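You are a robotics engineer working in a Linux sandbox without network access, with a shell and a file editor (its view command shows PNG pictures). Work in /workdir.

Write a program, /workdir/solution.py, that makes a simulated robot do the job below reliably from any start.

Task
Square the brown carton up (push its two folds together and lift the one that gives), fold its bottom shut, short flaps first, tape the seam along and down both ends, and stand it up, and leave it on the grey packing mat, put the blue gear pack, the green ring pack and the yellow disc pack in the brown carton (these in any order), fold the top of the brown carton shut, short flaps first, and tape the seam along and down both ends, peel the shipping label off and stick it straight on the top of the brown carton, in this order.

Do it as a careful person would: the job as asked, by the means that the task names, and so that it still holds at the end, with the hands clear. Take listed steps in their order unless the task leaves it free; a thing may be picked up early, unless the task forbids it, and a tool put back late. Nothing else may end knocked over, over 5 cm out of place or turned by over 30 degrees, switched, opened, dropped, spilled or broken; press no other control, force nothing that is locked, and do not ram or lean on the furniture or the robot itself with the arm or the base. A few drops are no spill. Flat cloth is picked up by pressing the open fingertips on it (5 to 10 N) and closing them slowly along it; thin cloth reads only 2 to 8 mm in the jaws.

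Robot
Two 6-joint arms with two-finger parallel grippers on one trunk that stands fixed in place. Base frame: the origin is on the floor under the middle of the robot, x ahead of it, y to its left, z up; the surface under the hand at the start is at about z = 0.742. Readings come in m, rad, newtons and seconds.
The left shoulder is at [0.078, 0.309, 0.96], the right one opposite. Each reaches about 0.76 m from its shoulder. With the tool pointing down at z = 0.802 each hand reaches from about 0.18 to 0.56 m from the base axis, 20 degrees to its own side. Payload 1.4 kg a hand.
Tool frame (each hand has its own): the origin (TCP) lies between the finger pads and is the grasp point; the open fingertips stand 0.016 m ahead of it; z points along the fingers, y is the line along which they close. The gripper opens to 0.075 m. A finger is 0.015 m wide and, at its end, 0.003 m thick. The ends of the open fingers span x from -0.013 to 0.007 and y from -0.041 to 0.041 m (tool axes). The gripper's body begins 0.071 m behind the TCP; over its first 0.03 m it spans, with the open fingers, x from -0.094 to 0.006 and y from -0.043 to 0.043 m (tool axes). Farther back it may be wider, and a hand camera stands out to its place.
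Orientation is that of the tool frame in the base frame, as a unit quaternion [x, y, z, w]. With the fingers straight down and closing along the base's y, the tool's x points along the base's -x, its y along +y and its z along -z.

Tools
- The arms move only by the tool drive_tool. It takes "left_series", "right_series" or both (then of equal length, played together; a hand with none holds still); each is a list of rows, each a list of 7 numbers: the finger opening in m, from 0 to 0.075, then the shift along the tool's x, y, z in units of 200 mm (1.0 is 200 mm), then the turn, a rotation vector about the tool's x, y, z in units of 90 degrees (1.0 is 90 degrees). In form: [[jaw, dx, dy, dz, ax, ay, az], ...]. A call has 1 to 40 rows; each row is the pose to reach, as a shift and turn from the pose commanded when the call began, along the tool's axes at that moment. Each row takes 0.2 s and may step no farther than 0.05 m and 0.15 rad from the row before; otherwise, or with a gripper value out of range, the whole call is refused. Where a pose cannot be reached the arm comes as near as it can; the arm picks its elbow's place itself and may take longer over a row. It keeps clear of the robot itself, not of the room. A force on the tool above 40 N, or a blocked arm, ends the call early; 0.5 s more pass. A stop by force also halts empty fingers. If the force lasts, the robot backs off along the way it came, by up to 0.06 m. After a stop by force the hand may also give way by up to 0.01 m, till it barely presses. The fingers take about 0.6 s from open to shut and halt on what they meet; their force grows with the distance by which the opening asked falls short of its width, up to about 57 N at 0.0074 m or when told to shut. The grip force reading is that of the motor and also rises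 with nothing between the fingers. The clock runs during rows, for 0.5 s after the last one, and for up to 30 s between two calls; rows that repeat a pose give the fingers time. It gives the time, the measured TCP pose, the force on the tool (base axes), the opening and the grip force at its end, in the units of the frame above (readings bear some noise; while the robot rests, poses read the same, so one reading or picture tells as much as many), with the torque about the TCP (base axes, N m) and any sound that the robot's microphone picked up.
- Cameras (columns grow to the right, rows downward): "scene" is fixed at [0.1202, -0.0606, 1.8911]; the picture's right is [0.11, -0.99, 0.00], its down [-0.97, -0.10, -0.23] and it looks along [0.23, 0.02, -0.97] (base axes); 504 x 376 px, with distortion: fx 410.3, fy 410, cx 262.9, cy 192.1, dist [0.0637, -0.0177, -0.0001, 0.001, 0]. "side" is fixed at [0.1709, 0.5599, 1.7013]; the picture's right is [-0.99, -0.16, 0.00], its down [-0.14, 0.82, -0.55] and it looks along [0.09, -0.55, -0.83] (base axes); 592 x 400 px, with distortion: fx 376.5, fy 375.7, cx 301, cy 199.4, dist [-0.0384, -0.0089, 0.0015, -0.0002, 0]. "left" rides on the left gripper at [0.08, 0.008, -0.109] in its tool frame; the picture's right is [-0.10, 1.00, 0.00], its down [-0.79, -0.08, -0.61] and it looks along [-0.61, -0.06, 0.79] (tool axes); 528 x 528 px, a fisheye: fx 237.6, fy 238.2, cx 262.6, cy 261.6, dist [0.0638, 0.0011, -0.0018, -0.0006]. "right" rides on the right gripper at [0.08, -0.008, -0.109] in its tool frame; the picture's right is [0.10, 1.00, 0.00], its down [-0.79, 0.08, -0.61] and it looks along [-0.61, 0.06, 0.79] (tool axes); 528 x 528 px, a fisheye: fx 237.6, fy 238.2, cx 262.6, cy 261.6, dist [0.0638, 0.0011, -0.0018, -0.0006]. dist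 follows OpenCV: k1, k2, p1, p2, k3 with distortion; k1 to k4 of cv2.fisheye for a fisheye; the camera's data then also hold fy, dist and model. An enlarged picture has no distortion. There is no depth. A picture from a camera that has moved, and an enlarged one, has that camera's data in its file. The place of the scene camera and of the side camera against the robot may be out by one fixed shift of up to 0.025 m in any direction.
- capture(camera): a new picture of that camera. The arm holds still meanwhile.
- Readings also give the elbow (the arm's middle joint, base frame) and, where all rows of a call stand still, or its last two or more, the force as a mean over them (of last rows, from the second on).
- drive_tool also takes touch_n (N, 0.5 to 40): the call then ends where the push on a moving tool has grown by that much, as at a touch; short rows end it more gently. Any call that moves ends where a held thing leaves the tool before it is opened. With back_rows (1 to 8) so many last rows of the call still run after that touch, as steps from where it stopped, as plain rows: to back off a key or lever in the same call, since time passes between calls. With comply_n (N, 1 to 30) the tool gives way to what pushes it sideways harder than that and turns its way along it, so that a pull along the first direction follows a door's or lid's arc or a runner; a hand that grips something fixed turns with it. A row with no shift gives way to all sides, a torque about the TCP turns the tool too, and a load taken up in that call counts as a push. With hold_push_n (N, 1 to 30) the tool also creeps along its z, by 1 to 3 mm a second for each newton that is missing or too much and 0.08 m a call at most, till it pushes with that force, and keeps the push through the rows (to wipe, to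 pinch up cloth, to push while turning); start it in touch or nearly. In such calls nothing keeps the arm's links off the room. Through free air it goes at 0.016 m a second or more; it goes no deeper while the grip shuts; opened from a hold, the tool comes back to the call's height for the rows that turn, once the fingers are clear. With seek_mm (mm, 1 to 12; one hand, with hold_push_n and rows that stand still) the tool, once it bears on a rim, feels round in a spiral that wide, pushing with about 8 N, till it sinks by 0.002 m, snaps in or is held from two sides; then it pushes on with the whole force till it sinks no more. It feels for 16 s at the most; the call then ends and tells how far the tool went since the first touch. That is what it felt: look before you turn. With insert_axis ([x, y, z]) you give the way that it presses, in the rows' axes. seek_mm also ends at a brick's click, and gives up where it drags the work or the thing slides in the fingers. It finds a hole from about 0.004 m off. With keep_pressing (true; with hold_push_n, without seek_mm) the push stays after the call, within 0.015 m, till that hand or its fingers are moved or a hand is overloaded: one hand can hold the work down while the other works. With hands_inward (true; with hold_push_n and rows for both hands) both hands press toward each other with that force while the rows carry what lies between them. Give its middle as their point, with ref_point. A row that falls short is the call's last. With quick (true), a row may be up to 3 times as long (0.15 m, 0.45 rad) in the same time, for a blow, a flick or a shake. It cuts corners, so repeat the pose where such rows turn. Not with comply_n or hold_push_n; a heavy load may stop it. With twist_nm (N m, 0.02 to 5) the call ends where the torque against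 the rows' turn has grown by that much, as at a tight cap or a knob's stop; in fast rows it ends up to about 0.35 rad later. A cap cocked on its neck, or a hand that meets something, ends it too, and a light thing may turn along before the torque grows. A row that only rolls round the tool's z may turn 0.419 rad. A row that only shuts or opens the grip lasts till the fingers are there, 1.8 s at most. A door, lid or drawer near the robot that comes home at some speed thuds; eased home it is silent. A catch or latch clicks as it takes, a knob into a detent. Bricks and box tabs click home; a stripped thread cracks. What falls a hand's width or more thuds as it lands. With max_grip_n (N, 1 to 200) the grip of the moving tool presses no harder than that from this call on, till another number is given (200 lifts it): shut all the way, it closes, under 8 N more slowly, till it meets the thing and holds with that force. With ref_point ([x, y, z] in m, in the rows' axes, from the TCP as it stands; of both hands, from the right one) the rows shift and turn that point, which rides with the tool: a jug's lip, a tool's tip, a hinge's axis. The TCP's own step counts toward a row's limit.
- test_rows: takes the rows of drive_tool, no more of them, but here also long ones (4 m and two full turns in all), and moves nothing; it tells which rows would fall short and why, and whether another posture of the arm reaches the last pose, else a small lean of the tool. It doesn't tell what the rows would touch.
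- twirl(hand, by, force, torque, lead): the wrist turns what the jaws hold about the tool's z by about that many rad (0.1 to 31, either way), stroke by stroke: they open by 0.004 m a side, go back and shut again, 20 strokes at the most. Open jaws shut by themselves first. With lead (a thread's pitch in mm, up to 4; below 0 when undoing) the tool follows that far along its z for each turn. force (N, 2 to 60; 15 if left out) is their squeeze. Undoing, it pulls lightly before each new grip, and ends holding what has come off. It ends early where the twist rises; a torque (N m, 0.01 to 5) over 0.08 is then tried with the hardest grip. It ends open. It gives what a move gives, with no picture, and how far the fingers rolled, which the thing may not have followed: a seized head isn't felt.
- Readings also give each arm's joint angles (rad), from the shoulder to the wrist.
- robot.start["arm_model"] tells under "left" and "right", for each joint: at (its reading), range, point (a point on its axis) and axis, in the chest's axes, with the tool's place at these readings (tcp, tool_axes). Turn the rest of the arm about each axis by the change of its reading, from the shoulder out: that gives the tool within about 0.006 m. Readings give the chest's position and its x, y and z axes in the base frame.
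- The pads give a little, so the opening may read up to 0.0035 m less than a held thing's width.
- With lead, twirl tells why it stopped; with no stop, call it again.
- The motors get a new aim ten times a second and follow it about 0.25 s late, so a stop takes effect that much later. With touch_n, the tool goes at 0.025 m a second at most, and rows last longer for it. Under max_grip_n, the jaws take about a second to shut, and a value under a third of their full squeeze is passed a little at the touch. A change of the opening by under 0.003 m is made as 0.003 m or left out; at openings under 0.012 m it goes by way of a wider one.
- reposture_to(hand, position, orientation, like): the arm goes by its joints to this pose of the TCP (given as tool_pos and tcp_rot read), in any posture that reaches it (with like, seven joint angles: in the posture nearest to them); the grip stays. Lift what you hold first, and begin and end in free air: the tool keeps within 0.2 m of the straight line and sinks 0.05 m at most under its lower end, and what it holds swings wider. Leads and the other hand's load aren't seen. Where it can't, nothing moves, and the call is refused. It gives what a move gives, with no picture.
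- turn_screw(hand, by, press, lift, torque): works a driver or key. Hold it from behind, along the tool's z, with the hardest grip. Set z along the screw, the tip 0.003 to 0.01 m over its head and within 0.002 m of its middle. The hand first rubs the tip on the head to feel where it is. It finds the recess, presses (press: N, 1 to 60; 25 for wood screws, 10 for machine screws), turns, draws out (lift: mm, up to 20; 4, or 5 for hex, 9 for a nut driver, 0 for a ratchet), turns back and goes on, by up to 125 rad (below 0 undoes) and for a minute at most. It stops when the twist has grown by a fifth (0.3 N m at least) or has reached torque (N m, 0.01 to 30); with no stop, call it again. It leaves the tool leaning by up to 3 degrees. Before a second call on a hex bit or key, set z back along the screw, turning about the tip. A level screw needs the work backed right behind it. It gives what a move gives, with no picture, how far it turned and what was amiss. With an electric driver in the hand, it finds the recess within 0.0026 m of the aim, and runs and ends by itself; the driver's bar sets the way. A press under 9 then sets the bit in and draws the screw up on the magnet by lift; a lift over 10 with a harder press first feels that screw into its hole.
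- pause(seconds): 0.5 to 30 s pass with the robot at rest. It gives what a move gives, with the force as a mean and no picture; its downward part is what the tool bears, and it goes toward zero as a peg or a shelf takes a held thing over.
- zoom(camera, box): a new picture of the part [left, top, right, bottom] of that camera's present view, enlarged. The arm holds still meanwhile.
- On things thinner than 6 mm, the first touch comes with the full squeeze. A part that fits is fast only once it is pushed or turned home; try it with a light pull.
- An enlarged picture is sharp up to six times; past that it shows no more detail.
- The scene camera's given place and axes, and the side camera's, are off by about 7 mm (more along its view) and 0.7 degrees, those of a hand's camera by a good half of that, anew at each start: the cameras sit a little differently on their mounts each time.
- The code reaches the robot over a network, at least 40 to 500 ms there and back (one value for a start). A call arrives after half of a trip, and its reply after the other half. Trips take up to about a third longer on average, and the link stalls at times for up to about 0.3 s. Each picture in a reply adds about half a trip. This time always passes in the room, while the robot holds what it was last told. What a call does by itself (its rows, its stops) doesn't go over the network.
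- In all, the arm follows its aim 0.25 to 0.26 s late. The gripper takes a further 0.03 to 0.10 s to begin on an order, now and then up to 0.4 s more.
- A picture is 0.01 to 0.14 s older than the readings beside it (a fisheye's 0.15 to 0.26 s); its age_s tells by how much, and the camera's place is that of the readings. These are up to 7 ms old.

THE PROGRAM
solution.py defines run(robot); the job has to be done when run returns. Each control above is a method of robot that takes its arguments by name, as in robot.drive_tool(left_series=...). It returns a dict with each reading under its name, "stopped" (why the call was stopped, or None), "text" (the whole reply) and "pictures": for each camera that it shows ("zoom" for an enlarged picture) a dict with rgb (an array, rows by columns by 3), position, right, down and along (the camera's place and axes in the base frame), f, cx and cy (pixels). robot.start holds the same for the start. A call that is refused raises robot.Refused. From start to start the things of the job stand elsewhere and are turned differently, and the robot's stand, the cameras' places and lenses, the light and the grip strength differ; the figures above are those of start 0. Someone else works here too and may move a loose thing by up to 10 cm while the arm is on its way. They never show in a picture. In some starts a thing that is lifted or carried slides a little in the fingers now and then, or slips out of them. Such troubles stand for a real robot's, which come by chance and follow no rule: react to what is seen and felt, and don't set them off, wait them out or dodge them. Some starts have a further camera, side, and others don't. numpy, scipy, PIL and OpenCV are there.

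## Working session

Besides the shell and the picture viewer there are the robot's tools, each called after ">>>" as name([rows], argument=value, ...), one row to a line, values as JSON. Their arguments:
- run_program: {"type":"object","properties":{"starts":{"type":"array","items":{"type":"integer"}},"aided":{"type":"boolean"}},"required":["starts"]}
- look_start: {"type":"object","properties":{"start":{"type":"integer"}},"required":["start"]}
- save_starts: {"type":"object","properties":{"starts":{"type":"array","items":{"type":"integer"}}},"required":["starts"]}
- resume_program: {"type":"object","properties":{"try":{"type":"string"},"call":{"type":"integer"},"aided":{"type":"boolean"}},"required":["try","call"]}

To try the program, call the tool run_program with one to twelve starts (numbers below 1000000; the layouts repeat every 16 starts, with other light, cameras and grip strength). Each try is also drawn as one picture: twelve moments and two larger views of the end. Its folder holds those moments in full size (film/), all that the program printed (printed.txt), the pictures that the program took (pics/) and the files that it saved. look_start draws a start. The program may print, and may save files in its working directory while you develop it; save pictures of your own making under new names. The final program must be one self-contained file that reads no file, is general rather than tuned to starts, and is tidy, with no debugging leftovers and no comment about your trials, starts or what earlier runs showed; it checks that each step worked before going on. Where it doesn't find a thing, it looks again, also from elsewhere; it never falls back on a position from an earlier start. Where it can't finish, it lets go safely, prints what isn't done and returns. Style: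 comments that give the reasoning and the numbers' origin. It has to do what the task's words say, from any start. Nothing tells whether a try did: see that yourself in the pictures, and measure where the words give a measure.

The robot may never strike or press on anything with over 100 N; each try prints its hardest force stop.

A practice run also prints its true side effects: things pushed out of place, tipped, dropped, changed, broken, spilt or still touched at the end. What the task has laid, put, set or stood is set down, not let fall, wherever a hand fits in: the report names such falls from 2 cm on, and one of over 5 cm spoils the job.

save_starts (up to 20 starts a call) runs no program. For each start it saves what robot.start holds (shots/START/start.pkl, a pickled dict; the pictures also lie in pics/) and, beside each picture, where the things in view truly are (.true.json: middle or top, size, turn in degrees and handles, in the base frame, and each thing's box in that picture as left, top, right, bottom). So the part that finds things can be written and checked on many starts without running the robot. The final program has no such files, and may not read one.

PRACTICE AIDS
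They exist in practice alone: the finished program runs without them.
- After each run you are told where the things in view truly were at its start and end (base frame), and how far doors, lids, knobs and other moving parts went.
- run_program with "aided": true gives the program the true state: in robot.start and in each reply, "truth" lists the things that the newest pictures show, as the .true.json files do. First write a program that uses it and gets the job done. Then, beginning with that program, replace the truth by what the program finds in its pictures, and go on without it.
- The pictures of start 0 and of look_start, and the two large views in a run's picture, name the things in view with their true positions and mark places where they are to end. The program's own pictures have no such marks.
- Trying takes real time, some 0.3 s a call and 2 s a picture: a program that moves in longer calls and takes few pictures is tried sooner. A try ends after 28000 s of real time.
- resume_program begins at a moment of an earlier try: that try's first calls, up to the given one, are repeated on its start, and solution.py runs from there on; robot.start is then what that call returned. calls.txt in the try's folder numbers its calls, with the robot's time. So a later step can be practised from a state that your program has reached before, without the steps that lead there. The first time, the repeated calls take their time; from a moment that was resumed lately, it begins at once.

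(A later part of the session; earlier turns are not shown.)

```bash
cd /workdir; cat prog/p5_carton.py prog/p6_flaps.py
```

```text
# ---------------------------------------------------------------------------------------------------------
# Handling the carton
# ---------------------------------------------------------------------------------------------------------
def see_carton(rig, carton, shift=0.008, yaw=4, shear=3, scan=()):
    return see(rig, carton, rig.arms, shift, yaw, np.r_[shear, np.full(8, 2)], scan)


def slide_flat(rig, carton, goal):
    """Takes the flat carton between two fingertips, by its folds or its flaps' edges, and slides it toward the
    goal, turning it by 40 degrees at most. Pressed on from above, it would stick to the mat."""
    by = np.clip(wrap(heading(goal[:3, 0]) - carton.yaw), -40, 40)
    quarters = round((carton.yaw + by / 2 + 90) / 90)
    rightward, forward = (turn(Z, -90 * quarters) @ v for v in (X, Y))
    half = LONG_CREASE + FLAP if quarters % 2 else (LENGTH + WIDTH) / 2
    flanks = np.array([(x, y, -1) for x in (0, -1) for y in (-0.47, 0.47)]).T      # the shut fingers' edges

    def grip(arm, feet, offset):
        inward = -MIRROR[arm.name] * rightward
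        spot = offset * forward - half * inward
        spot[2] = 0.002 if spot[0] < -0.1 else 0.0055       # the right part of the flat stands 5 mm off the mat
        track = np.vstack([carry(feet[0], spot - 0.016 * inward + [0.035 * Z, 0 * Z]), carry(feet, spot)])
        normals = axes(feet) @ inward

        def make(azimuth, tilt, roll):
            R = attitude(heading(track[4] - ARM_BASE[arm.name]) + azimuth, tilt, roll)
            points = leading(R, normals[2])
            rise = rise_of(R, points)
            # The tip has to meet the low edge with its very end, or with a flank that doesn't hang over it.
            square = ((normals[::4] @ R @ flanks / (R @ flanks)[:, 2:]).max((1, 2)) < 0.3) & (rise < 0.0045)
            return only(square, holding(track + rise[:, None, None] * Z, R[:, None], points[:, None])), points

        return *rig.plan(arm, "slide the carton", make, [(-110, 0, 110), (5, 30, 55), (-180, 180)],
                         dict.fromkeys((0, 1, 4, 6), {}), gap=0, but=["carton"], beside=FAR_AWAY), normals

    def plan(option):
        end = flat_pose(*place(goal)[:2] + (0, option[0]), carton.yaw + by, MAT_Z)
        feet = blend(carton.foot, end, np.linspace(0, 1, 5)[:, None])
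        return {arm: grip(arm, feet, option[1]) for arm in rig.arms}, end

    grips, end = first_of(plan, list(itertools.product((0, -0.025, 0.025), (0, -0.045, 0.045, -0.09, 0.09))))
    for arm, (way, arm.point, normals) in grips.items():
        rig.travel(arm, way[0], 0)
        rig.settle(arm, way[1], step=0.012)
    rig.move({arm: shifted(way[2], 0.003 * normals[0]) for arm, (way, _, normals) in grips.items()}, step=0.005)
    rig.move({arm: way[2:] for arm, (way, _, normals) in grips.items()},
             {arm: 3 * normals for arm, (way, _, normals) in grips.items()}, step=0.01, least=3, rest=2)
    note('   lag', *(fmt(arm.where() - carry(arm.aim, arm.point)) + fmt(arm.force, 1) for arm in grips), level=2)  #dev
    rig.move({arm: shifted(way[-1], np.array([0 * Z, -0.01 * normals[-1], 0.04 * Z - 0.01 * normals[-1]]))
              for arm, (way, _, normals) in grips.items()}, {arm: np.zeros((3, 3)) for arm in grips}, least=2)
    carton.lay(*place(end)[:2], carton.yaw + by, False)


def square_up(rig, carton):
    """The lower long flap stands 4 mm proud of the short flap above it. The left fingertip pins that ledge
    while the right hand pushes the right fold in and lifts it. The creases spring back by about 50 degrees,
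    so the walls are led on to their stop at 135."""
    left, right = rig.arms
    shear = carton.form[0]
    wall = carton.foot @ pose(-X * WIDTH / 2 * cosd(shear))     # under the middle of the front wall
    ledge = -SHORT_CREASE - FLAP
    swept = wall @ pose((-0.1, 0, 0.08)), vec(0.2, -ledge, 0.07)        # by the rising flaps

    def make_pin(along, azimuth, tilt, roll):
        # The tip slides in just over the lower flap, till it has pushed the edge of the upper one on by 3 mm.
        R = attitude(carton.yaw + azimuth, tilt, roll)
        points = leading(R, wall[:3, 1])
        spots = np.c_[along, 0 * along + ledge, 0.0045 + rise_of(R, points)]
        track = spots[:, None] + [(0, -0.018, 0.025), (0, -0.014, 0), (0, 0.003, 0)]
        return holding(carry(wall, track), R[:, None], points[:, None]), points

    pin, left.point = rig.plan(left, "pin the carton", make_pin,
                               [(-0.03, 0.015, 0.022), (45, 65, 85), (35, 50, 56), (-105, -90, -75)],
                               {0: {}, 1: {}, 2: {"touched": [swept]}}, gap=0, but=["carton"], beside=FAR_AWAY)

    # The lower one of the open right fingers slips under the fold and follows the right wall round its crease.
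    angles = np.linspace(max(shear - 10, 0), 138, 15)
    radius = WIDTH - 0.012 - 0.0002 * np.minimum(angles, 90)
    arc = np.c_[LENGTH / 2 + radius * cosd(angles), 0 * angles, 0.003 + radius * sind(angles)]
    arc = np.vstack([arc[0] + (0.04, 0, 0.025), arc[0] + X * 0.035, arc])
    # Each of the four creases resists with some 0.2 N m more once it has yielded.
    pushes = np.interp(angles, (20, 90), (0, 5))[:, None] * np.c_[-sind(angles), 0 * angles, cosd(angles)]

    def make_lift(across, azimuth, tilt, side):
        side = np.where(side > 0, 1, -1)
        lower = np.outer(side, Y) * (OPEN / 2 + 0.0015) + TIP
        R = attitude(carton.yaw + azimuth, tilt, 90 * side)
        return holding(carry(wall, across[:, None, None] * Y + arc), R[:, None], lower[:, None]), lower

    lift, right.point = rig.plan(right, "lift the fold", make_lift,
                                 [(-0.04, -0.025, 0.04), (110, 135, 160), (35, 45, 55), (-1, 1)],
                                 {0: {"but": ()}, 1: {}, 2: {}, 11: {}, 16: {}}, gap=OPEN, but=["carton"],
                                 beside=left.spheres(left.joints(pin[2])[0], 0))
    rig.travel(right, lift[0], OPEN)
    rig.travel(left, pin[0], 0)
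    rig.settle(left, pin[1], step=0.012)
    rig.shift(left, place(pin[2]) - place(pin[1]), step=0.004)
    rig.move({left: shifted(pin[2], -Z * 0.002)}, {left: 2 * wall[:3, 1] - 8 * Z}, least=4, rest=1)
    rig.settle(right, lift[1], step=0.012)
    pushes = pushes @ axes(wall).T
    rig.move({right: lift[2:7]}, {right: pushes[:5]}, step=0.005)
    rig.move({right: lift[7:]}, {right: pushes[5:]}, step=0.008, rest=6)
    watch(rig, right, left)  #dev
    back = [k for k in range(13, -1, -1) if angles[k] > 65]
    rig.move({right: lift[2:][back]}, {right: 0 * Z}, step=0.012)
    rig.move({left: [pin[2], pin[0]], right: [right.aim, shifted(right.aim, wall[:3, 0] * 0.03)]},
             {left: np.zeros((2, 3))}, least=2)
    carton.pose = shifted(carton.pose, wall[:3, 0] * WIDTH / 2 * (cosd(84) - cosd(shear)))
    carton.form = carton.posed(shear=84).form


def stand_up(rig, carton, goal):
    """The right hand pinches the upper long flap, carries the lying carton to the goal and swings it up onto its
    far end. The wrist can't make the whole quarter turn, so the hand begins ahead of the flap. In the air the
    carton's weight bends that flap by some 11 degrees; it lands on its front edge and is tipped upright on that."""
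    arm = rig.right
    edge = vec(0, -WIDTH / 2 - THICK, -LONG_CREASE - (THICK / 2 if carton.form[5] > 45 else FLAP))
    angles, lifts = vec(0, 15, 35, 55, 70, 70, 80, 90), vec(0, 0.02, 0.035, 0.035, 0.03, 0, 0, 0)
    edges = blend(carton.foot @ pose(-Y * edge[2]), goal @ pose(Y * edge[1]), vec(0, 0.05, 0.4, 0.8, 1, 1, 1, 1)[:, None])
    poses = edges @ pose(np.outer(lifts, Z), turn(X, 90 - angles)) @ pose(-edge)
    crease = vec(WIDTH / 2 * cosd(carton.form[0]), WIDTH / 2 + THICK / 2, LONG_CREASE)
    level = carton.pose @ pose(crease, turn(X, carton.form[3]))

    def make(along, height, swing, ahead, behind, side):
        grips = pose(np.c_[along, 0 * along, height], turn(Y, swing) @ turn(Z, (side > 0) * 180) @ DOWN)
        leads = (np.outer(ahead, (1, 0.8, 0.4, 0, 0, 0, 0, 0)) - np.outer(behind, (0, 0, 0, 0, 0, 0, 0.4, 1))
                 + (0, 3, 8, 12, 11, 8, 3, 0))
        ways = poses @ pose(crease, turn(X, -leads)) @ grips[:, None]
        first, back = pose(place(level @ grips), axes(ways[:, 0])), (FLAP + 0.026 - height)[:, None]
        return [np.concatenate([shifted(first, back * level[:3, 2])[:, None], first[:, None], ways,
                                shifted(ways[:, -1], back * (Z - 0.5 * goal[:3, 1]))[:, None]], 1)]

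    way, = rig.plan(arm, "stand the carton up", make,
                    [(-0.05, 0.01, 0.07), (0.03, 0.042, 0.055), (-25, 0, 45), (15, 22, 32), (0, 2, 14), (-1, 1)],
                    {0: {}, 1: {"but": ()}, 3: {}, 6: {}, 9: {}, 10: {}}, gap=0.06, but=["carton"], beside=FAR_AWAY)
    arm.point = 0 * Z
    rig.park(rig.left)
    rig.travel(arm, way[0], 0.06)
    rig.move({arm: way[1]}, step=0.012, rest=1)
    rig.set_jaw(arm, 0)
    if not 0.0005 < arm.gap < 0.007:
        rig.set_jaw(arm, 0.06)
        rig.move({arm: way[0]})
        raise Mishap("the flap wasn't caught")
    rig.move({arm: way[2:7]}, step=0.012, rest=2)
    watch(rig, arm)  #dev
    rig.move({arm: way[7:-1]}, step=0.008, rest=2)
    watch(rig, arm)  #dev
    rig.set_jaw(arm, 0.04)
    rig.move({arm: way[-1]})
    carton.lay(*place(goal)[:2], heading(goal[:3, 0]), True)


def carry_by_ends(rig, carton, goal, over=False):
    """Two fingertips squeeze the end walls, and the carton hangs between them as on an axle while they carry it to
    the goal. To turn it `over`, the axle lies under its centre of mass: tipped past its legs' edge and lifted, it
    swings round by itself."""
    axle = carton.pose @ pose(Z * (-0.042 if over else 0.038))
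    height = place(axle)[2] - MAT_Z
    lifted, landed = (0.145, LONG_CREASE + THICK / 2 + 0.042) if over else (height + 0.02, height)

    def grip(arm, frames):
        inward = -MIRROR[arm.name] * X
        walls = frames @ pose(-inward * (LENGTH / 2 + THICK))
        track = np.concatenate([walls[:1] @ pose(0.02 * Z - 0.03 * inward), walls, walls[-1:] @ pose(0.02 * Z - 0.03 * inward)])

        def make(azimuth, tilt, roll):
            R = attitude(heading(inward) + azimuth, tilt, roll)
            points = leading(R, inward)
            return track @ holding(0 * Z, R, points)[:, None], points

        checks = {k: {"touched": [(frames[np.clip(k - 1, 0, len(frames) - 1)], vec(LENGTH / 2 + THICK, 0.125, 0.125))]}
                  for k in (0, 1, -4 % len(track), -2 % len(track), -1 % len(track))}
        return *rig.plan(arm, "carry the carton", make, [(-55, 0, 55), (40, 55, 80), (-180, 180)], checks,
                         gap=0, but=["carton"], beside=FAR_AWAY), axes(walls) @ inward

    def plan(side):
        edge = vec(0, side * (WIDTH / 2 + THICK), -height)
        tipped = axle @ pose(edge - turn(X, -side * np.linspace(0, 45 * over, 4)) @ edge)
        up = pose(np.r_[place(tipped[-1])[:2], MAT_Z + lifted], axes(axle))
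        frames = np.array([*tipped, up, hovering(goal, lifted), hovering(goal, landed)])
        return {arm: grip(arm, frames) for arm in rig.arms}

    grips = first_of(plan, (-1, 1))

    def lead(part, squeeze, **options):
        rig.move({arm: way[1:-1][part] for arm, (way, _, _) in grips.items()},
                 {arm: squeeze * (inward[part] + 0.12 * Z) for arm, (_, _, inward) in grips.items()}, **options)

    for arm, (way, arm.point, inward) in grips.items():
        rig.travel(arm, way[0], 0)
        rig.settle(arm, shifted(way[1], -0.008 * inward[0]), 0.002, step=0.012)
    lead(0, 1, step=0.004)
    lead(0, 5, least=3, rest=2)
    lead(slice(1, 5), 5, step=0.01, least=2)
    swung(rig)  #dev
    lead(5, 5, step=0.01, rest=10)
    swung(rig)  #dev
    lead(6, 5, step=0.005, rest=2)
    swung(rig, 1)  #dev
    lead(6, 0, least=3)
    rig.move({arm: way[-1] for arm, (way, _, _) in grips.items()}, step=0.01)
    if over:
        carton.form = np.r_[180 - carton.form[0], carton.form[[7, 6, 5, 8, 3, 2, 1, 4]]]
    carton.lay(*place(goal)[:2], heading(goal[:3, 0]), True)


# ---------------------------------------------------------------------------------------------------------
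# Folding the flaps. A crease springs back to about 0.54 of the largest angle to which it was folded.
# ---------------------------------------------------------------------------------------------------------
# The four edges of the shut fingers: the corner of the tip where each begins, and its direction from there.
FINGER_CORNERS = np.array([(x, y, TIP[2]) for x in (0.005, -0.008) for y in (-0.003, 0.003)])
FINGER_EDGES = np.array([(x, y, -1) for x in (0.03, -0.85) for y in (-0.47, 0.47)])


class Fold:
    """The plan to fold a flap. An edge of the shut fingers, which slants up toward the carton's middle, is laid
    across the flap's free edge and pressed down; later the fingertip comes to lie on the flap's face. Short flaps
    go right down into the carton, so that they come to rest level. Long ones end on the short ones."""

    def __init__(self, rig, arm, carton, flap):
        self.arm, self.carton, self.flap, self.short = arm, carton, flap, flap in ("left", "right")
        self.end, torque = (163, 0.27) if self.short else (89, 0.42)    # N m, measured; alike at all angles
        self.angles = angles = np.linspace(min(carton.angle(flap), 80), self.end, 13 if self.short else 7)
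        crease, overhang = carton.crease(flap), 0.018
        rims = turn(X, -angles) @ (0, -THICK / 2, FLAP)

        def make(along, aside, roll, slant):
            R = turn(Y, aside) @ turn(Z, roll) @ DOWN
            edges = (FINGER_EDGES @ np.swapaxes(R, 1, 2))[..., 1:]
            lowest, rise = heading(edges).argmin(1), slant - heading(edges).min(1)
            extent = norm(edges)[np.arange(len(R)), lowest]
            leads = np.minimum(slant[:, None], 90 - angles)     # of the line from the fingertip to the flap's edge
            tips = rims + along[:, None, None] * X - overhang * turn(X, leads)[..., 1]
            way = crease @ holding(tips, (turn(X, rise) @ R)[:, None], FINGER_CORNERS[lowest, None])
            # On a long flap the push is kept steep, or an empty carton would slide or tip away from it.
            steep = leads if self.short else np.minimum(leads, np.clip(angles, 15, 26))
            levers = (FLAP - overhang * (leads < slant[:, None])) * sind(np.maximum(angles + steep, 28))
            pushes = -(axes(crease) @ turn(X, steep))[..., 2] * (torque / levers)[..., None]
            good = (extent > 0.65) & (heading(edges).max(1) + rise < 269 - self.end) & ((lowest < 2) != self.short)
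            return (only(good, np.concatenate([shifted(way[:, :1], 0.025 * Z), way], 1)), pushes,
                    FINGER_CORNERS[lowest] + FINGER_EDGES[lowest] * (0.6 * overhang / extent)[:, None])

        ranges = [(-0.04, 0, 0.04), (-25, 0, 25), (60, 90, 120), (24, 30, 45)]
        if not self.short:
            s = 1 if (flap == "front") == (arm is rig.left) else -1     # the way along the crease that it points
            ranges = [(-0.07, 0, 0.07), np.sort(vec(-35, -60, -80) * s), vec(-60, 0, 60) + 90 - 90 * s, (28, 30, 33)]
        checks = {k + 1: {"touched": carton.posed(**{flap: angles[max(k, 0)]}).boxes()}
                  for k in (-1, *range(0, len(angles), 2 + self.short))}
        self.way, self.pushes, self.point = rig.plan(arm, f"fold the {flap} flap", make, ranges, checks,
                                                     gap=0, but=["carton"], beside=FAR_AWAY, tip=0.045)

    def spheres(self):
        """Where the arm goes, but for what dips into the carton."""
        spheres = np.vstack(self.arm.spheres(self.arm.joints(self.way[1::3])[0], 0))
        return spheres[spheres[:, 2] > place(self.carton.crease(self.flap))[2]]

    def run(self, rig):
        arm, reached = self.arm, self.angles[0]
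        arm.point = self.point
        rig.travel(arm, self.way[0], 0)
        rig.settle(arm, shifted(self.way[1], 0.004 * Z), 0.002, step=0.01)
        for k in rig.follow(arm, self.way[1:], self.pushes, 0.006, friction=9 if self.short else 0.5):
            reached = self.angles[k]
        watch(rig, *rig.arms)  #dev
        rest = 0.54 * reached
        back = list(self.way[1:][(self.angles > rest - 20) & (self.angles <= reached)][::-1])
        rig.move({arm: back + [shifted(back[-1], 0.025 * Z)]}, {arm: np.zeros((len(back) + 1, 3))}, step=0.012)
        self.carton.form = self.carton.posed(**{self.flap: rest}).form
        if reached < self.angles[-2]:
            raise Mishap(f"the {self.flap} flap is caught")


def pinch(rig, arm, way):
    """Closes on a flap at the second pose of the way, from where the hand waits at the first."""
    arm.point, opening = 0 * Z, arm.jaw
    rig.move({arm: way[1]}, step=0.012, rest=1)
    rig.set_jaw(arm, 0)
    if not 0.0005 < arm.gap < 0.007:        # the card reads about 0.003
        rig.set_jaw(arm, opening)
        rig.move({arm: way[0]})
        raise Mishap("the flap wasn't caught")


def back_left_wall(rig, carton, fold):
    """The left fingertip stands against the left wall, across from where the folding one will end."""
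    arm, wall = rig.left, carton.crease("left")
    inward = wall[:3, 1]

    def make(along, depth, azimuth, tilt, roll):
        R = attitude(carton.yaw + azimuth, tilt, roll)
        points = leading(R, inward)
        touch = holding(carry(wall, np.c_[along, 0 * along - THICK / 2, -depth]), R, points)
        return np.stack([shifted(touch, -0.025 * inward), touch], 1), points

    middle = carry(inverse(wall), carry(fold.way[-1], fold.point))[0]
    way, arm.point = rig.plan(arm, "back the carton", make,
                              [middle + vec(-0.008, 0, 0.008), (0.035, 0.045, 0.06), (-50, 0, 50), (45, 65, 90), (-180, 180)],
                              {0: {}, 1: {}}, gap=0, touched=carton.boxes(), but=["carton"], beside=fold.spheres())
    rig.travel(arm, way[0], 0)
    rig.settle(arm, way[1], step=0.008)
    return way[0]


def steady_by_flap(rig, carton, fold):
    """The left hand pinches the end of the front flap, leans it out of the short flap's way and bears down on it."""
    arm, crease = rig.left, carton.crease("front")

    def make(along, height, tilt):
        grips = pose(np.c_[along, 0 * along, height], attitude(0, tilt))
        held = crease @ pose(0 * Z, turn(X, vec(-carton.angle("front"), 5))) @ grips[:, None]
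        clear = held @ pose(-Z * 0.06)
        return [np.concatenate([clear[:, :1], held, clear[:, 1:]], 1)]

    others = carton.boxes()[:4] + carton.boxes()[5:]
    way, = rig.plan(arm, "steady the carton", make, [(-0.095, -0.085, -0.03), (0.03, 0.045, 0.06), (20, 55, 85)],
                    {0: {"but": ()}, 1: {}}, gap=0.03, touched=others, tip=0, but=["carton"], beside=fold.spheres())
    rig.travel(arm, way[0], 0.03)
    pinch(rig, arm, way)
    rig.move({arm: way[2]}, {arm: -5 * Z}, least=4, rest=1)
    return way[3]


def fold_flap(rig, carton, flap, light):
    """The left hand can't reach down into the carton, so the right one folds both short flaps. These take an
    outward push in the end, from which a light carton would tip if the left hand didn't help."""
    arms = [rig.left, rig.right] if flap == "front" else [rig.right, rig.left] if flap == "back" else [rig.right]
    fold = first_of(lambda arm: Fold(rig, arm, carton, flap), arms)
    if not (light and fold.short):
        rig.park(rig.other(fold.arm))
        return fold.run(rig)
    rig.park(rig.right)
    clear = (back_left_wall if flap == "left" else steady_by_flap)(rig, carton, fold)
    fold.run(rig)
    if flap == "right":
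        rig.move({rig.left: rig.left.aim}, {rig.left: 0 * Z}, least=2)
        rig.set_jaw(rig.left, 0.03)
    rig.move({rig.left: clear})
```

```bash
cd /workdir; cat prog/p7_tape.py prog/p9_job.py prog/pz_dev.py; cat exp/f2.py
```

```text
# ---------------------------------------------------------------------------------------------------------
# The tape gun. It is drawn from right to left, with the right hand pointing forward and its camera on the side
# of the roll. The wrist can't take the gun that way as it lies at first, so it is turned on the table before.
# ---------------------------------------------------------------------------------------------------------
HANDLE_WIDTH, HANDLE_OPENING, ROLLER_RADIUS = 0.022, 0.06, 0.012
WORKING_GRIP = holding(vec(-0.045, HANDLE[1], -0.018), attitude(0, 10, 180))        # in the gun's frame


def carrying_grip(tilt):
    return holding(vec(-0.06, HANDLE[1], -0.018), attitude(0, tilt))


def can_take_gun(rig, gun):
    grip = gun.pose @ WORKING_GRIP
    return rig.freedom(rig.right, np.array([grip, hovering(grip)]), HANDLE_OPENING, but=["gun"], beside=FAR_AWAY).min() > 0.4


def move_gun(rig, gun, home, to_home):
    """Carries the gun home, or to a place near its home at which the working grip can be taken."""
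    arm = rig.right

    def make(x, y, yaw, tilt):
        goals = flat_pose(home[0, 3] + x, home[1, 3] + y, heading(home[:3, 0]) + yaw, gun.rest_z)
        grips = carrying_grip(tilt)
        way = np.stack([gun.pose @ grips, goals @ grips, goals @ (grips if to_home else WORKING_GRIP)], 1)
        # The gun itself has to lie clear of the rest, with its roll on the table and off the mat.
        rolls = carry(inverse(rig.mat), carry(goals, ROLL))
        gap = np.min([box_gaps(carry_spheres(goals, gun.spheres), box).min(1) for box in rig.obstacles(["gun", "table"])], 0)
        good = to_home | (gap > 0.03) & (rolls[:, 0] > -0.15) & (rolls[:, 1] < -MAT_HALF[1] - 0.06)
        return only(good, np.concatenate([way, hovering(way)], 1)), goals

    ranges = [(-0.15, -0.02, 0.02), (-0.04, 0, 0.06), (15, 40, 80)]
    ranges = [(-0.012, 0, 0.012), (-0.012, 0, 0.012), (-8, 0, 8)] if to_home else ranges
    way, goal = rig.plan(arm, "move the gun", make, ranges + [(0, 20, 45)], dict.fromkeys(range(6), {}),
                         gap=HANDLE_OPENING, but=["gun"], beside=FAR_AWAY)
    pick_up(rig, arm, gun, way[0], HANDLE_OPENING, HANDLE_WIDTH)
    rig.move({arm: hovering(goal, 0.035) @ inverse(arm.load)}, step=0.015)
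    set_down(rig, arm, goal, HANDLE_OPENING)


def put_gun_down(rig, goal):
    arm = rig.right
    rig.travel(arm, hovering(goal) @ inverse(arm.load))
    see_held(rig, arm)
    set_down(rig, arm, goal, HANDLE_OPENING)


class Taping:
    """The plan to lay one strip: up the right wall, along the seam and down the left wall. Places are those of the
    roller's axis, along the carton and up from its top. The gun's pitch is 0 with its handle level and ahead of
    the roller; the normals are the angles of the taped surface, from 0 at the right wall to 180 at the left one."""
    TAIL = 0.058

    def __init__(self, rig, carton):
        self.rig, self.carton, self.arm = rig, carton, rig.right
        self.top = carton.pose @ pose(Z * (LONG_CREASE + THICK / 2))
        self.lead = np.zeros(3)     # by how much the aim leads the roller
        wall, on = LENGTH / 2 + THICK + ROLLER_RADIUS, ROLLER_RADIUS
        # Stretches of rows: along, up, the shares of the three pitches (first wall, top, last wall), normal, push.
        # The tape takes from 4 N on. The soft arm would shoot off a corner with that, so these are passed lightly.
        self.stretches = {
            "near": [(wall + 0.02, -self.TAIL, 1, 0, 0, 0, 0)],
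            "wall": [(wall, up, 1, 0, 0, 0, 5.5) for up in (-self.TAIL, -0.04, -0.022, -0.009)],
            "corner": [(wall, -0.007, 1, 0, 0, 0, 0.5), (wall - 0.003, on, 0.9, 0.1, 0, 45, 0),
                       (0.102, on + 0.002, 0.8, 0.2, 0, 90, 0)],
            "first": [(a, on, 1 - u, u, 0, 90, 7.5) for a, u in ((0.1, 0.2), (0.085, 0.4), (0.065, 0.65), (0.045, 0.85))],
            "seam": [(a, on, 0, 1, 0, 90, 7) for a in np.linspace(0.02, -0.08, 5)] + [(-0.1, on, 0, 1, 0, 90, 5.5)],
            "off": [(-0.106, on, 0, 1, 0, 90, 0.5), (-wall - 0.016, on, 0, 0.8, 0.2, 90, 0),
                    (-wall - 0.016, 0, 0, 0.3, 0.7, 135, 0), (-wall - 0.012, -0.011, 0, 0, 1, 180, 0)],
            "far": [(-wall, up, 0, 0, 1, 180, 5) for up in np.linspace(-0.011, -self.TAIL, 4)],
            "lift": [(-wall, -self.TAIL, 0, 0, 1, 180, 0), (-wall - 0.006, -self.TAIL - 0.006, 0, 0, 1, 180, 0)],
            # The roll keeps the blade from reaching the tape here. Drawn out by 0.095 m, the tape parts at the tail.
            "part": [(-wall - out, up - self.TAIL, 0, u, 1 - u, 180, 0) for out, up, u in (
                (0.04, 0, 0.2), (0.07, 0.015, 0.6), (0.09, 0.035, 1), (0.1, 0.06, 1), (0.1, 0.09, 1))]}
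        rows = np.array([self.stretches[name][-1] for name in ("near", "corner", "first", "seam", "off", "far", "part")])

        def make(*pitches):
            return self.tools(rows, np.transpose(pitches)), np.transpose(pitches)

        self.keys, self.pitches = rig.plan(self.arm, "draw the tape", make, [(88, 100, 108), (50, 62, 75), (-8, -3, 18)],
                                           dict.fromkeys(range(7), {}), but=["carton"], beside=FAR_AWAY,
                                           touched=carton.posed(front=90, back=90).boxes())

    def tools(self, rows, pitches):
        rows = np.array(rows, float)
        R = turn(Y, pitches @ rows[:, 2:5].T) @ turn(X, 90)
        return self.top @ holding(np.c_[rows[:, 0], 0 * rows[:, 0], rows[:, 1]], R, ROLLER) @ inverse(self.arm.load)

    def spheres(self, *keys):
        return self.arm.spheres(self.arm.joints(self.keys[list(keys)])[0])

    def roll(self, name, tolerance=0.012, until=None):
        """Draws the roller through a stretch, and to within the tolerance of its end. The arm is so soft that its
        push on the surface can be set outright, while along that the lag has to be worked off."""
        rig, arm, rows = self.rig, self.arm, self.stretches[name]
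        rig.heard, arm.point = [], carry(arm.load, ROLLER)
        for T, row in zip(self.tools(rows, self.pitches), rows):
            normal = axes(self.top) @ turn(Y, -row[5]) @ X
            along = np.eye(3) - np.outer(normal, normal) * (row[6] > 0)
            for _ in range(4 if row is rows[-1] else 1):
                rig.move({arm: shifted(T, along @ self.lead)}, {arm: -row[6] * normal}, step=0.008, least=2, rest=1)
                miss = along @ (carry(T, arm.point) - arm.where())
                self.lead = np.clip(along @ self.lead + 0.6 * miss, -0.03, 0.03)
                taped(rig, self, name, T)  #dev
                if norm(miss) < tolerance:
                    break
            if until and rig.hears(until):
                return
            if norm(miss) > 0.045:
                raise Mishap("the gun is caught")

    def plan_hold(self):
        """The open left fingers press a long flap each, near the left end."""
        arm, raised = self.rig.left, FLAP * cosd(min(self.carton.angle("front"), self.carton.angle("back")))

        def make(along, azimuth, tilt):
            R = attitude(azimuth, tilt)
            way = self.top @ holding(np.outer(along, X), R, leading(R, -Z) * (1, 0, 1))
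            return np.stack([hovering(way, raised + 0.02), way], 1), leading(R, -Z) * (1, 0, 1)

        return self.rig.plan(arm, "hold the flaps", make, [(-0.09, -0.06, -0.04), (-20, 0, 35), (20, 35, 56)],
                             {0: {"gap": OPEN}, 1: {"gap": 0.022, "beside": np.vstack(self.spheres(0, 1, 2))}},
                             but=["carton"], beside=self.spheres(0)[0], touched=self.carton.posed(front=90, back=90).boxes())

    def plan_far_hold(self):
        """The left hand reaches over the right one and presses on the top, so that the carton stands the roller."""
        def make(along, across, azimuth, tilt, roll):
            R = attitude(azimuth, tilt, roll)
            way = self.top @ holding(np.c_[along, across, 0 * along], R, leading(R, -Z))
            return np.stack([hovering(way, 0.03), way], 1), leading(R, -Z)

        # The robot keeps the links apart by their commands, and that of the pressing left arm lies 0.02 m lower.
        beside = self.spheres(4, 5)
        beside[:, HAND_SPHERES:ARM_SPHERES] += (0, 0, 0.02, 0)
        return self.rig.plan(self.rig.left, "hold the carton", make,
                             [(-0.08, 0, 0.05), (-0.06, 0.06), (-70, 70), (20, 45, 62), (-120, 120)], {0: {}, 1: {}},
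                             gap=0, but=["carton"], beside=np.vstack(beside), touched=self.carton.boxes()[:4])

    def begin(self):
        rig, carton, (left, right) = self.rig, self.carton, self.rig.arms
        hold, left.point = self.plan_hold()
        rig.travel(right, self.keys[0])
        rig.travel(left, hold[0], OPEN)
        rig.move({left: hovering(hold[1], 0.01)}, {left: left.bearable(-10 * Z)}, step=0.008)
        left.jaw = 0.022
        rig.move({left: hold[1]}, {left: left.bearable(-15 * Z)}, least=4, rest=2)
        carton.form = carton.posed(front=90, back=90).form
        watch(rig, left)  #dev
        see_held(rig, right)
        self.roll("near", 0.004)
        self.roll("wall")
        self.roll("corner", 0.004)
        self.roll("first")
        rig.move({left: [hold[1], hovering(hold[1], 0.015), hovering(hold[1], 0.02) @ pose(-0.03 * Z)]},
                 {left: np.zeros((3, 3))}, least=2)
        rig.park(left)
        mark(rig, 'first')  #dev

    def finish(self):
        rig, left = self.rig, self.rig.left
        self.roll("seam", 0.007)
        self.roll("off", 0.005)
        hold, left.point = self.plan_far_hold()
        rig.travel(left, hold[0], 0)
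        rig.move({left: hold[1]}, step=0.01)
        rig.move({left: hold[1]}, {left: left.bearable(-11 * Z)}, least=3, rest=1)
        self.roll("far", 0.008)
        self.roll("lift")
        rig.move({left: hold[::-1]}, {left: np.zeros((2, 3))}, least=2)
        rig.park(left)
        self.roll("part", until="snap")


# ---------------------------------------------------------------------------------------------------------
# The job
# ---------------------------------------------------------------------------------------------------------
def back_off(rig):
    """After a mishap: takes note of a load that has slipped out, and draws both hands clear."""
    for arm in rig.arms:
        if arm.held and arm.gap < 0.01:
            thing, arm.held, fell = arm.held, None, arm.pose @ arm.load
            thing.pose = flat_pose(*place(fell)[:2], heading(fell[:3, 0]), thing.rest_z)
            rig.things.append(thing)
        if not arm.in_step:
            rig.regain_step(arm)
        with contextlib.suppress(Mishap):
            rig.move({arm: arm.pose}, {arm: 0 * Z}, least=2)
            if not arm.held and arm.gap > 0.001:
                rig.set_jaw(arm, max(arm.gap, 0.025))
            if place(arm.aim)[2] < 1:
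                away = hovering(arm.aim @ pose(-0.02 * Z * (not arm.held)), 0.02)
                way = [T for T in (away, hovering(away, 0.04)) if arm.joints(T)[1] > 0.05]
                rig.move({arm: way or arm.aim}, step=0.012)
    for arm in rig.arms:
        if not arm.held:
            with contextlib.suppress(Mishap):
                rig.park(arm)


# ---- development only
import pickle, glob, os, time as _time
np.set_printoptions(precision=4, suppress=True, linewidth=200)
LEVEL = 1; SPY = [None]
def note(*a, level=1):
    if level <= LEVEL: print(*a)
class Spy:
    """wraps the robot: keeps truth, prints odd lines"""
    def __init__(s, robot, n=0):
        s.r = robot; s.fake = 0; s.truth = {}; s.start = robot.start; s.Refused = robot.Refused; s.n = n; s.last = robot.start; s.note(robot.start); s.t0 = _time.time(); SPY[0] = s
    def note(s, r):
        for t in r.get('truth') or []: s.truth[t['name']] = t
        if 'time' in r: s.last = r
    def __getattr__(s, k):
        f = getattr(s.r, k)
        def g(**kw):
            s.n += 1; r = f(**kw); s.note(r)
            extra = [l[:150] for l in r['text'].split('\n') if l and not l.startswith(('time', 'left_', 'right_', 'chest', 'left joints', 'right joints', 'stops so far', 'heard: rip'))]
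            if extra and k == 'drive_tool': print('   >>', s.n, extra)
            return r
        return g
def pack_view(v): return dict(lens=v.lens, frame=v.frame, white=v.white, shown=np.packbits(v.shown), fit=v.fit)
def unpack_view(d):
    v = View(d['lens'], d['frame']); v.white = d['white']; v.shown = np.unpackbits(d['shown'])[:v.shown.size].reshape(v.shown.shape); v.fit = d['fit']; return v
def fmt(v, k=1e3, n=0): return '[' + ' '.join('%.*f' % (n, x * k) for x in np.ravel(v)) + ']'
class _P(pickle.Pickler):
    def persistent_id(s, o):
        if isinstance(o, Spy): return ('spy',)
        if isinstance(o, type) and globals().get(o.__name__) is o and o.__name__ in ('Rig', 'Arm', 'Thing', 'Carton', 'Job', 'View'): return ('cls', o.__name__)
class _U(pickle.Unpickler):
    def persistent_load(s, p): return SPY[0] if p[0] == 'spy' else globals()[p[1]]
def dump(o, f):
    with open(f, 'wb') as h: _P(h).dump(o)
def undump(f):
    with open(f, 'rb') as h: return _U(h).load()
def mark(job, name):
    s = SPY[0]; note('== %s at call %d, t %.0f, real %.0f' % (name, s.n, s.last['time'], _time.time() - s.t0))
    if not getattr(s, 'fake', 0): dump((job, s.truth), 'state_%d.pkl' % s.n)
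def resume(robot, f):
    s = Spy(robot, int(f.split('_')[-1][:-4])); job, t = undump('/workdir/runs/' + f); s.truth = {**t, **s.truth}; upgrade(job); return job
def to_model(rig): return rig.mat @ pose(-vec(*SPY[0].truth['grey packing mat']['top']))
def angles():
    T = SPY[0].truth; return ' '.join(''.join(w[0] for w in k.split()[2:]) + '=%.0f' % t['now'] for k, t in sorted(T.items(), key=lambda kt: kt[0].split()[::-1]) if k.startswith('brown carton') and 'now' in t)
def peek(rig, what, cam='scene'):
    if LEVEL < 2 or getattr(SPY[0], 'fake', 0): return
    rig.read(rig.robot.capture(camera=cam)); t = SPY[0].truth.get('brown carton')
    if t: print('   peek', what, t['centre'], t['yaw'], t['tilt'], angles())
def report(rig, thing, views, before):
    s = SPY[0]
    if getattr(s, 'fake', 0): return
    dump(dict(views=[pack_view(v) for v in views], thing=thing, before=before, truth=s.truth, mat=rig.mat), 'look_%d.pkl' % s.n)
    note('  saw', s.n, thing.name, '%.2f' % thing.share, fmt(place(thing.pose)), 'yaw %.1f' % heading(thing.pose[:3, 0]), fmt(thing.form, 1), 'moved', fmt(place(thing.pose) - place(before[0])), fmt(np.degrees(twist_between(before[0], thing.pose)[3:]), 1, 1))
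    t = s.truth.get('brown carton')
    if t and thing.name == 'carton':
        F = thing.pose @ thing.layout(thing.form); p = carry(to_model(rig), vec(*t['centre'])); d = place(F[[0, 2]]) - p; k = norm(d).argmin()
        note('      err', fmt(d[k], n=1), '%.1f' % wrap(thing.yaw - heading(rig.mat[:3, 0]) - t['yaw'], 180), angles())
def true_pose(rig, name, k='centre'):
    t = SPY[0].truth[name]; return to_model(rig) @ pose(vec(*t[k]), turn(Z, t['yaw']))
def watch(rig, *arms, level=2):
    """pictures that don't teach the model, and how each arm stands against its aim"""
    if LEVEL < level or SPY[0].fake: return
    for a in arms: rig.read(rig.robot.capture(camera=a.name))
    print('   watch', SPY[0].n, *(a.name[0] + fmt(a.where() - carry(a.aim, a.point)) + fmt(a.force, 1) for a in arms), angles())
FREE = []
def explain(rig, arm, what, way, free, values, checks, scene):
    FREE.append((free, arm.name[0] + '.' + what))
    if not (LEVEL >= 3 or LEVEL >= 1 and free < 0.3): return
    o = []
    for T, (k, special) in zip(way, checks.items()):
        s = {**scene, **special}; f = rig.freedom(arm, T[None], **s)[0]; q, room = arm.joints(T); sp = arm.spheres(q, s.get('gap')); but = s.get('but', ())
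        if f > free + .1 or f > .9: continue
        d = {n: box_gaps(sp, b) for n, b in rig.boxes.items() if n not in but and n != 'table'}
        d.update({t.name.split()[0] + str(j): box_gaps(sp, b) for t in rig.things if t.name not in but for j, b in enumerate(t.boxes())})
        behind = (carry(T, TIP) - sp[:, :3]) @ T[:3, 2]; behind[HAND_SPHERES:] = 1
        d.update({'T%d' % j: np.where(behind < s.get('tip', .02), 1, box_gaps(sp, b)) for j, b in enumerate([*s.get('touched', ()), rig.boxes['table']])})
        am = np.clip(.2 * behind, .005, .02); n = min(d, key=lambda n: (d[n] / am).min()); i = (d[n] / am).argmin()
        other = s.get('beside'); ap = sphere_gap(sp, rig.other(arm).body() if other is None else other)
        m = np.r_[q - arm.error[:6] - JOINT_LOW, JOINT_HIGH - q + arm.error[:6]]; j = 'reach' if m.min() > room + 1e-6 else 'j%d%s' % (m.argmin() % 6 + 1, '-+'[m.argmin() // 6])
        o.append('%d:%s' % (k, j if abs(room / .2 - f) < 1e-6 else 'arm%.0f#%d' % (ap * 1e3, np.argmin([sphere_gap(x[None], rig.other(arm).body() if other is None else other) for x in sp])) if abs((ap - .01) / .03 - f) < 1e-6 else '%s#%d=%.0f' % (n, i, d[n][i] * 1e3)))
    print('   plan %s %s %.2f' % (arm.name[0], what, free), '[' + ' '.join('%.0f' % (v * 1e3 if abs(v) < .3 else v) for v in values) + ']', *o)
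def zoom(rig, arm, p, size):
    if SPY[0].fake: return
    v = take_view(rig, arm); px = v.project(p); d = norm(p - place(v.frame)); h = min(max(v.lens['f'] * size / d / 2, 30), 200); px = np.clip(px, h, 527 - h)
    rig.robot.zoom(camera=arm.name, box=[int(px[0] - h), int(px[1] - h), int(px[0] + h), int(px[1] + h)]); return v
TRACE = [0]
def brief(rig):
    t = SPY[0].truth.get('brown carton'); return '%s %.0f t%.0f ' % (fmt(t['centre']), t['yaw'], t['tilt']) + ' '.join(a for a in angles().split() if a[1] in TRACE[1:] or a[1] == 'w' and a[0] == 'r')
def traced(rig, arms, k):
    if not TRACE[0] or SPY[0].fake: return
    if k % TRACE[0] == 0: rig.read(rig.robot.capture(camera='scene'))
    print('    t', SPY[0].n, k, *(a.name[0] + fmt(-a.lag()) + 'F' + fmt(a.push, 1) for a in arms), brief(rig) if k % TRACE[0] == 0 else '')

def upgrade(rig):
    """states saved by earlier versions"""
    if not isinstance(rig, Rig): return
    for a in rig.arms:
        if not hasattr(a, 'held'): a.held, a.load = None, np.eye(4)
    for t in rig.things:
        n = new_gun() if t.name == 'gun' else new_pack(t.name.split()[0]) if 'pack' in t.name else new_feeder() if t.name == 'feeder' else Carton()
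        for k in ('mass', 'spheres'): setattr(t, k, getattr(n, k))
def taped(rig, t, name, T):
    if not TRACE[0] or SPY[0].fake: return
    a = t.arm; TRACE.append(0); k = TRACE.count(0)
    if k % TRACE[0] == 0: rig.read(rig.robot.capture(camera='scene'))
    print('   ', SPY[0].n, name, fmt(carry(inverse(t.top), carry(T, a.point))[::2]), fmt((a.where() - carry(T, a.point)) @ axes(t.top)), fmt(t.lead @ axes(t.top)), 'rip' * any('rip' in l for l in rig.heard), brief(rig) if k % TRACE[0] == 0 else '')
def swung(rig, n=5):
    if not TRACE[0] or SPY[0].fake: return
    for k in range(n):
        r = rig.read(rig.robot.capture(camera='scene')); t = SPY[0].truth['brown carton']; print('   swing %.1f' % r['time'], fmt(t['centre']), t['yaw'], t['tilt'], *(a.name[0] + fmt(-a.lag()) for a in rig.arms))

def run(robot):
    global LEVEL; LEVEL=1
    spy=Spy(robot); rig=Rig(spy); views=get_bearings(rig)
    carton=Carton(); things=[carton,new_gun(),new_feeder()]+[new_pack(c) for c in PACK_SIZES]
    for t in things: print(t.name,'%.2f'%find_anywhere(t,views,rig.mat),end='; ')
    face_flat_right(carton,nearest_views(views,place(carton.pose),6)); rig.things=things; del rig.boxes['unseen']
    report(rig,carton,[],(carton.pose,0)); mark(rig,'found')
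    m=place(rig.mat); y=np.clip(-.12,m[1]+.06,m[1]+.09); goal=flat_pose(max(.42,m[0]-.14),y,-85,MAT_Z)
    g=flat_pose(np.clip(.49,m[0]-.06,m[0]+.05),y,-96,MAT_Z)@pose(X*.075)
    print('slide goal',fmt(place(g)))
    for k in range(5):
        if (abs(place(g)-place(carton.foot))<(.015,.035,1)).all() and abs(wrap(carton.yaw+96))<7: break
        slide_flat(rig,carton,g); see_carton(rig,carton,.02,8,.5,(1,)*4)
    LEVEL=2; mark(rig,"slid"); square_up(rig,carton); see_carton(rig,carton,shear=8); mark(rig,'squared')
    print('stand goal',fmt(place(goal)))
    stand_up(rig,carton,goal); see_carton(rig,carton,.015); mark(rig,'stood')
```

```bash
cd /workdir; ls exp tmp cal; cat cal/fake.py; cat dry.py; cat tmp/k4.py | head -60; cat tmp/k5.py; cat exp/f11.py
```

```text
cal:
base.py
col.py
err.pkl
fake.py
fit1.py
fit2.py
fit3.py
fit4.py
fit5.py
fit_3.pkl
fit_5.pkl
fit_8.pkl
lag.py
out.txt
replay.py
t1.py
t2.py

exp:
e1.py
e10.py
e11.py
e12.py
e13.py
e14.py
e15.py
e16.py
e17.py
e18.py
e19.py
e2.py
e20.py
e21.py
e22.py
e23.py
e24.py
e25.py
e26.py
e27.py
e28.py
e29.py
e3.py
e30.py
e31.py
e32.py
e33.py
e34.py
e35.py
e36.py
e37.py
e38.py
e39.py
e4.py
e40.py
e41.py
e42.py
e5.py
e6.py
e7.py
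e8.py
e9.py
f1.py
f10.py
f11.py
f12.py
f13.py
f14.py
f2.py
f3.py
f4.py
f5.py
f6.py
f7.py
f8.py
f9.py

tmp:
a.png
b.png
c.py
c1.py
c2.py
c3.py
c4.py
c5.py
cross.py
e.py
g1.py
g2.py
h.py
k1.py
k2.py
k3.py
k4.py
k5.py
m0.png
m1.png
o1
o2
p1.py
p2.py
s1.py
s2.py
s3.py
s4.py
s5.py
s6.py
sub.py
t1.py
t2.py
t3.py
t4.py
v1.py
"""kinematic stand-in for the robot, to test reach and free ways on all layouts"""
exec(open('/workdir/cal/replay.py').read())
import json
def load_truth(s):
    T={}
    for f in glob.glob('/workdir/shots/%d/pics/*.true.json'%s):
        d=json.load(open(f))
        for t in (d if isinstance(d,list) else d.get('things',d)): T[t['name']]=t
    return T
class Kin:
    class Refused(Exception): pass
    def __init__(s,truth):
        s.T={h:pose((.27,-MIRROR[h]*.47,1.03),attitude(-MIRROR[h]*30,15)) for h in MIRROR}; s.gap={h:.075 for h in MIRROR}; s.start=s.reply(); s.start['truth']=list(truth.values()); s.held=.003
    def reply(s):
        r=dict(text='',stopped=None,time=0)
        for h in MIRROR: r.update({h+'_tool_pos':place(s.T[h]),h+'_tcp_rot':Rotation.from_matrix(axes(s.T[h])).as_quat(),h+'_finger_gap':s.gap[h],h+'_ft_force':[0,0,0]})
        return r
    def drive_tool(s,**kw):
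        for h in MIRROR:
            if h+'_series' in kw: r=np.array(kw[h+'_series'][-1]); s.T[h]=s.T[h]@pose(r[1:4]*.2,from_rotvec(r[4:]*math.pi/2)); s.gap[h]=max(r[0],s.held)
        return s.reply()
    def reposture_to(s,**kw): return s.reply()
def fake_rig(l):
    T=load_truth(l); spy=Spy(Kin(T)); spy.fake=1; rig=Rig(spy); rig.mat=flat_pose(*MATS[l],0,MAT_Z)
    rig.boxes['leaflet']=rig.mat@pose((0.39,-0.09,0.07),turn(Y,36)),vec(.11,.3,.2)
    for a in rig.arms: a.command_for=lambda q,push,before,a=a: chain(a.name,q)[0]; a.link_angles=lambda a=a:a.q; a.error=a.error*0
    rig.lose_step(rig.arms)
    c=Carton(); t=T['brown carton inside']; p=carry(tpose(t,np.eye(4),'top'),vec(.075,.045,0)); c.lay(p[0],p[1],t['yaw'],False)
    gun=new_gun(); gun.pose=flat_pose(MATS[l][0]-.016,MATS[l][1]-.341,10,.769); fe=new_feeder(); fe.pose=tpose(T['shipping label'],np.eye(4))@pose(-LABEL_PLACE)
    ps=[new_pack(k) for k in PACK_SIZES]
    for p,n in zip(ps,('blue gear pack','green ring pack','yellow disc pack')): p.pose=tpose(T[n],np.eye(4))
    rig.things=[c,gun,fe]+ps
    return rig
def take_view(rig,arm):
    class V: frame=arm.aim@pose(camera_place(arm.name)); mount=np.eye(4)
    return V
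def _fit(self,*a,**k): self.share=1; return 1
Thing.fit=_fit
Carton.scan=lambda *a:None

_pick_up=pick_up
def pick_up(rig,arm,thing,grip,opening,width,*a,**k):
    rig.robot.r.held=width; _pick_up(rig,arm,thing,grip,opening,width,*a,**k); rig.robot.r.held=.003
"""dry.py exp/fX.py: runs an experiment that begins with resume() on the kinematic fake"""
exec(open('/workdir/cal/fake.py').read())
class V0:
    lens={'f':237}; fit=1
    def project(s,p): return vec(260,260)
    def sees(s,p): return True
def take_view(rig,arm):
    v=V0(); v.frame=arm.aim@pose(camera_place(arm.name)); v.mount=np.eye(4); return v
Kin.zoom=Kin.capture=Kin.pause=lambda s,**k:s.reply()
def resume(robot,f):
    s=Spy(robot); s.fake=1; job,t=undump('/workdir/runs/'+f); s.truth=t; rig=getattr(job,'rig',job); upgrade(rig)
    for a in rig.arms:
        robot.T[a.name]=a.aim; a.command_for=lambda q,push,before,a=a: chain(a.name,q)[0]; a.link_angles=lambda a=a:a.q; a.error=a.error*0; a.command=a.aim
    rig.read(robot.reply()); return job
exec(open(sys.argv[1]).read())
run(Kin({}))
exec(open('/workdir/cal/fake.py').read()); LEVEL=0
for l,stage in ((1,'t'),(5,'t'),(5,'b'),(0,'t')):
  for dx,yaw in ((0,-85),(0,-70),(0,-98),(.04,-85),(.04,-70)):
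    rig=fake_rig(l); carton,gun=rig.things[:2]; L,R=rig.arms; home=gun.pose
    m=place(rig.mat); y=np.clip(-.12,m[1]+.06,m[1]+.09); carton.form[:5]=87,53,102,53,102
    if stage=='b': carton.lay(max(.42,m[0]-.14)+dx,y,yaw,True)
    else: carton.form[5:]=90; carton.lay(np.clip(.42,m[0]-.075,m[0]+.075)+dx,y,yaw,True); del rig.things[3:]
    rig.things.remove(gun); R.held=gun; R.load=inverse(WORKING_GRIP); R.jaw=0; o=[]
    try: FREE.clear(); t=Taping(rig,carton); f0=FREE[0][0]
    except Mishap as e: print(l,stage,dx,yaw,e); continue
    for p in (-8,5,18,30,45):
        t.pitches[2]=p; t.keys=t.tools([t.stretches[n][-1] for n in ("near", "corner", "first", "seam", "off", "far")],t.pitches)
        fr=rig.freedom(R,t.keys[4:],but=['carton'],beside=FAR_AWAY,touched=carton.posed(front=90,back=90).boxes()).min()
        FREE.clear()
        try: t.plan_far_hold()
        except Mishap: pass
        o.append('%.2f/%.2f'%(fr,FREE[-1][0]))
    print(l,stage,fmt(place(carton.pose)),yaw,'%.2f'%f0,*o)
exec(open('/workdir/cal/fake.py').read()); LEVEL=int(sys.argv[1])
for l in (map(int,sys.argv[2:]) if sys.argv[2:] else (0,1,2,3,4,5,7,8,10)):
    t0=time.time(); FREE.clear(); rig=fake_rig(l); carton,gun=rig.things[:2]; L,R=rig.arms
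    m=place(rig.mat); y=np.clip(-.12,m[1]+.06,m[1]+.09); carton.form[:5]=87,90,102,90,102
    carton.lay(max(.42,m[0]-.14),y,-85,True); goal=flat_pose(np.clip(.42,m[0]-.075,m[0]+.075),y,-85,MAT_Z)
    try: carry_by_ends(rig,carton,goal,True)
    except Mishap as e: print(e)
    print(l,fmt(place(carton.pose)),fmt([f for f,n in FREE],1,2),'%.0fs'%(time.time()-t0))

def run(robot):
    global LEVEL; LEVEL=3
    rig=resume(robot,'082_start22/state_260.pkl'); L,R=rig.arms; carton=rig.things[0]; gun=R.held; gun.__dict__.update({k:v for k,v in new_gun().__dict__.items() if k in ('halves','edges')})
    R.load=inverse(WORKING_GRIP); TRACE[:]=99,'b'
    for k in range(3):
        try:
            if not R.held:
                see(rig,gun,[R],.03,20)
                if not can_take_gun(rig,gun): move_gun(rig,gun,rig.stand,False); see(rig,gun,[R])
                pick_up(rig,R,gun,gun.pose@WORKING_GRIP,HANDLE_OPENING,HANDLE_WIDTH); mark(rig,'gun')
            Taping(rig,carton).run(); mark(rig,'taped'); put_gun_down(rig,rig.stand); see(rig,gun,[R]); see_carton(rig,carton); mark(rig,'down'); zoom(rig,R,carry(carton.pose,vec(.11,0,.05)),.15); zoom(rig,L,carry(carton.pose,vec(-.11,0,.05)),.15); break
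        except Mishap as e:
            print(e)
            if R.gap>.01: break
            back_off(rig)
```

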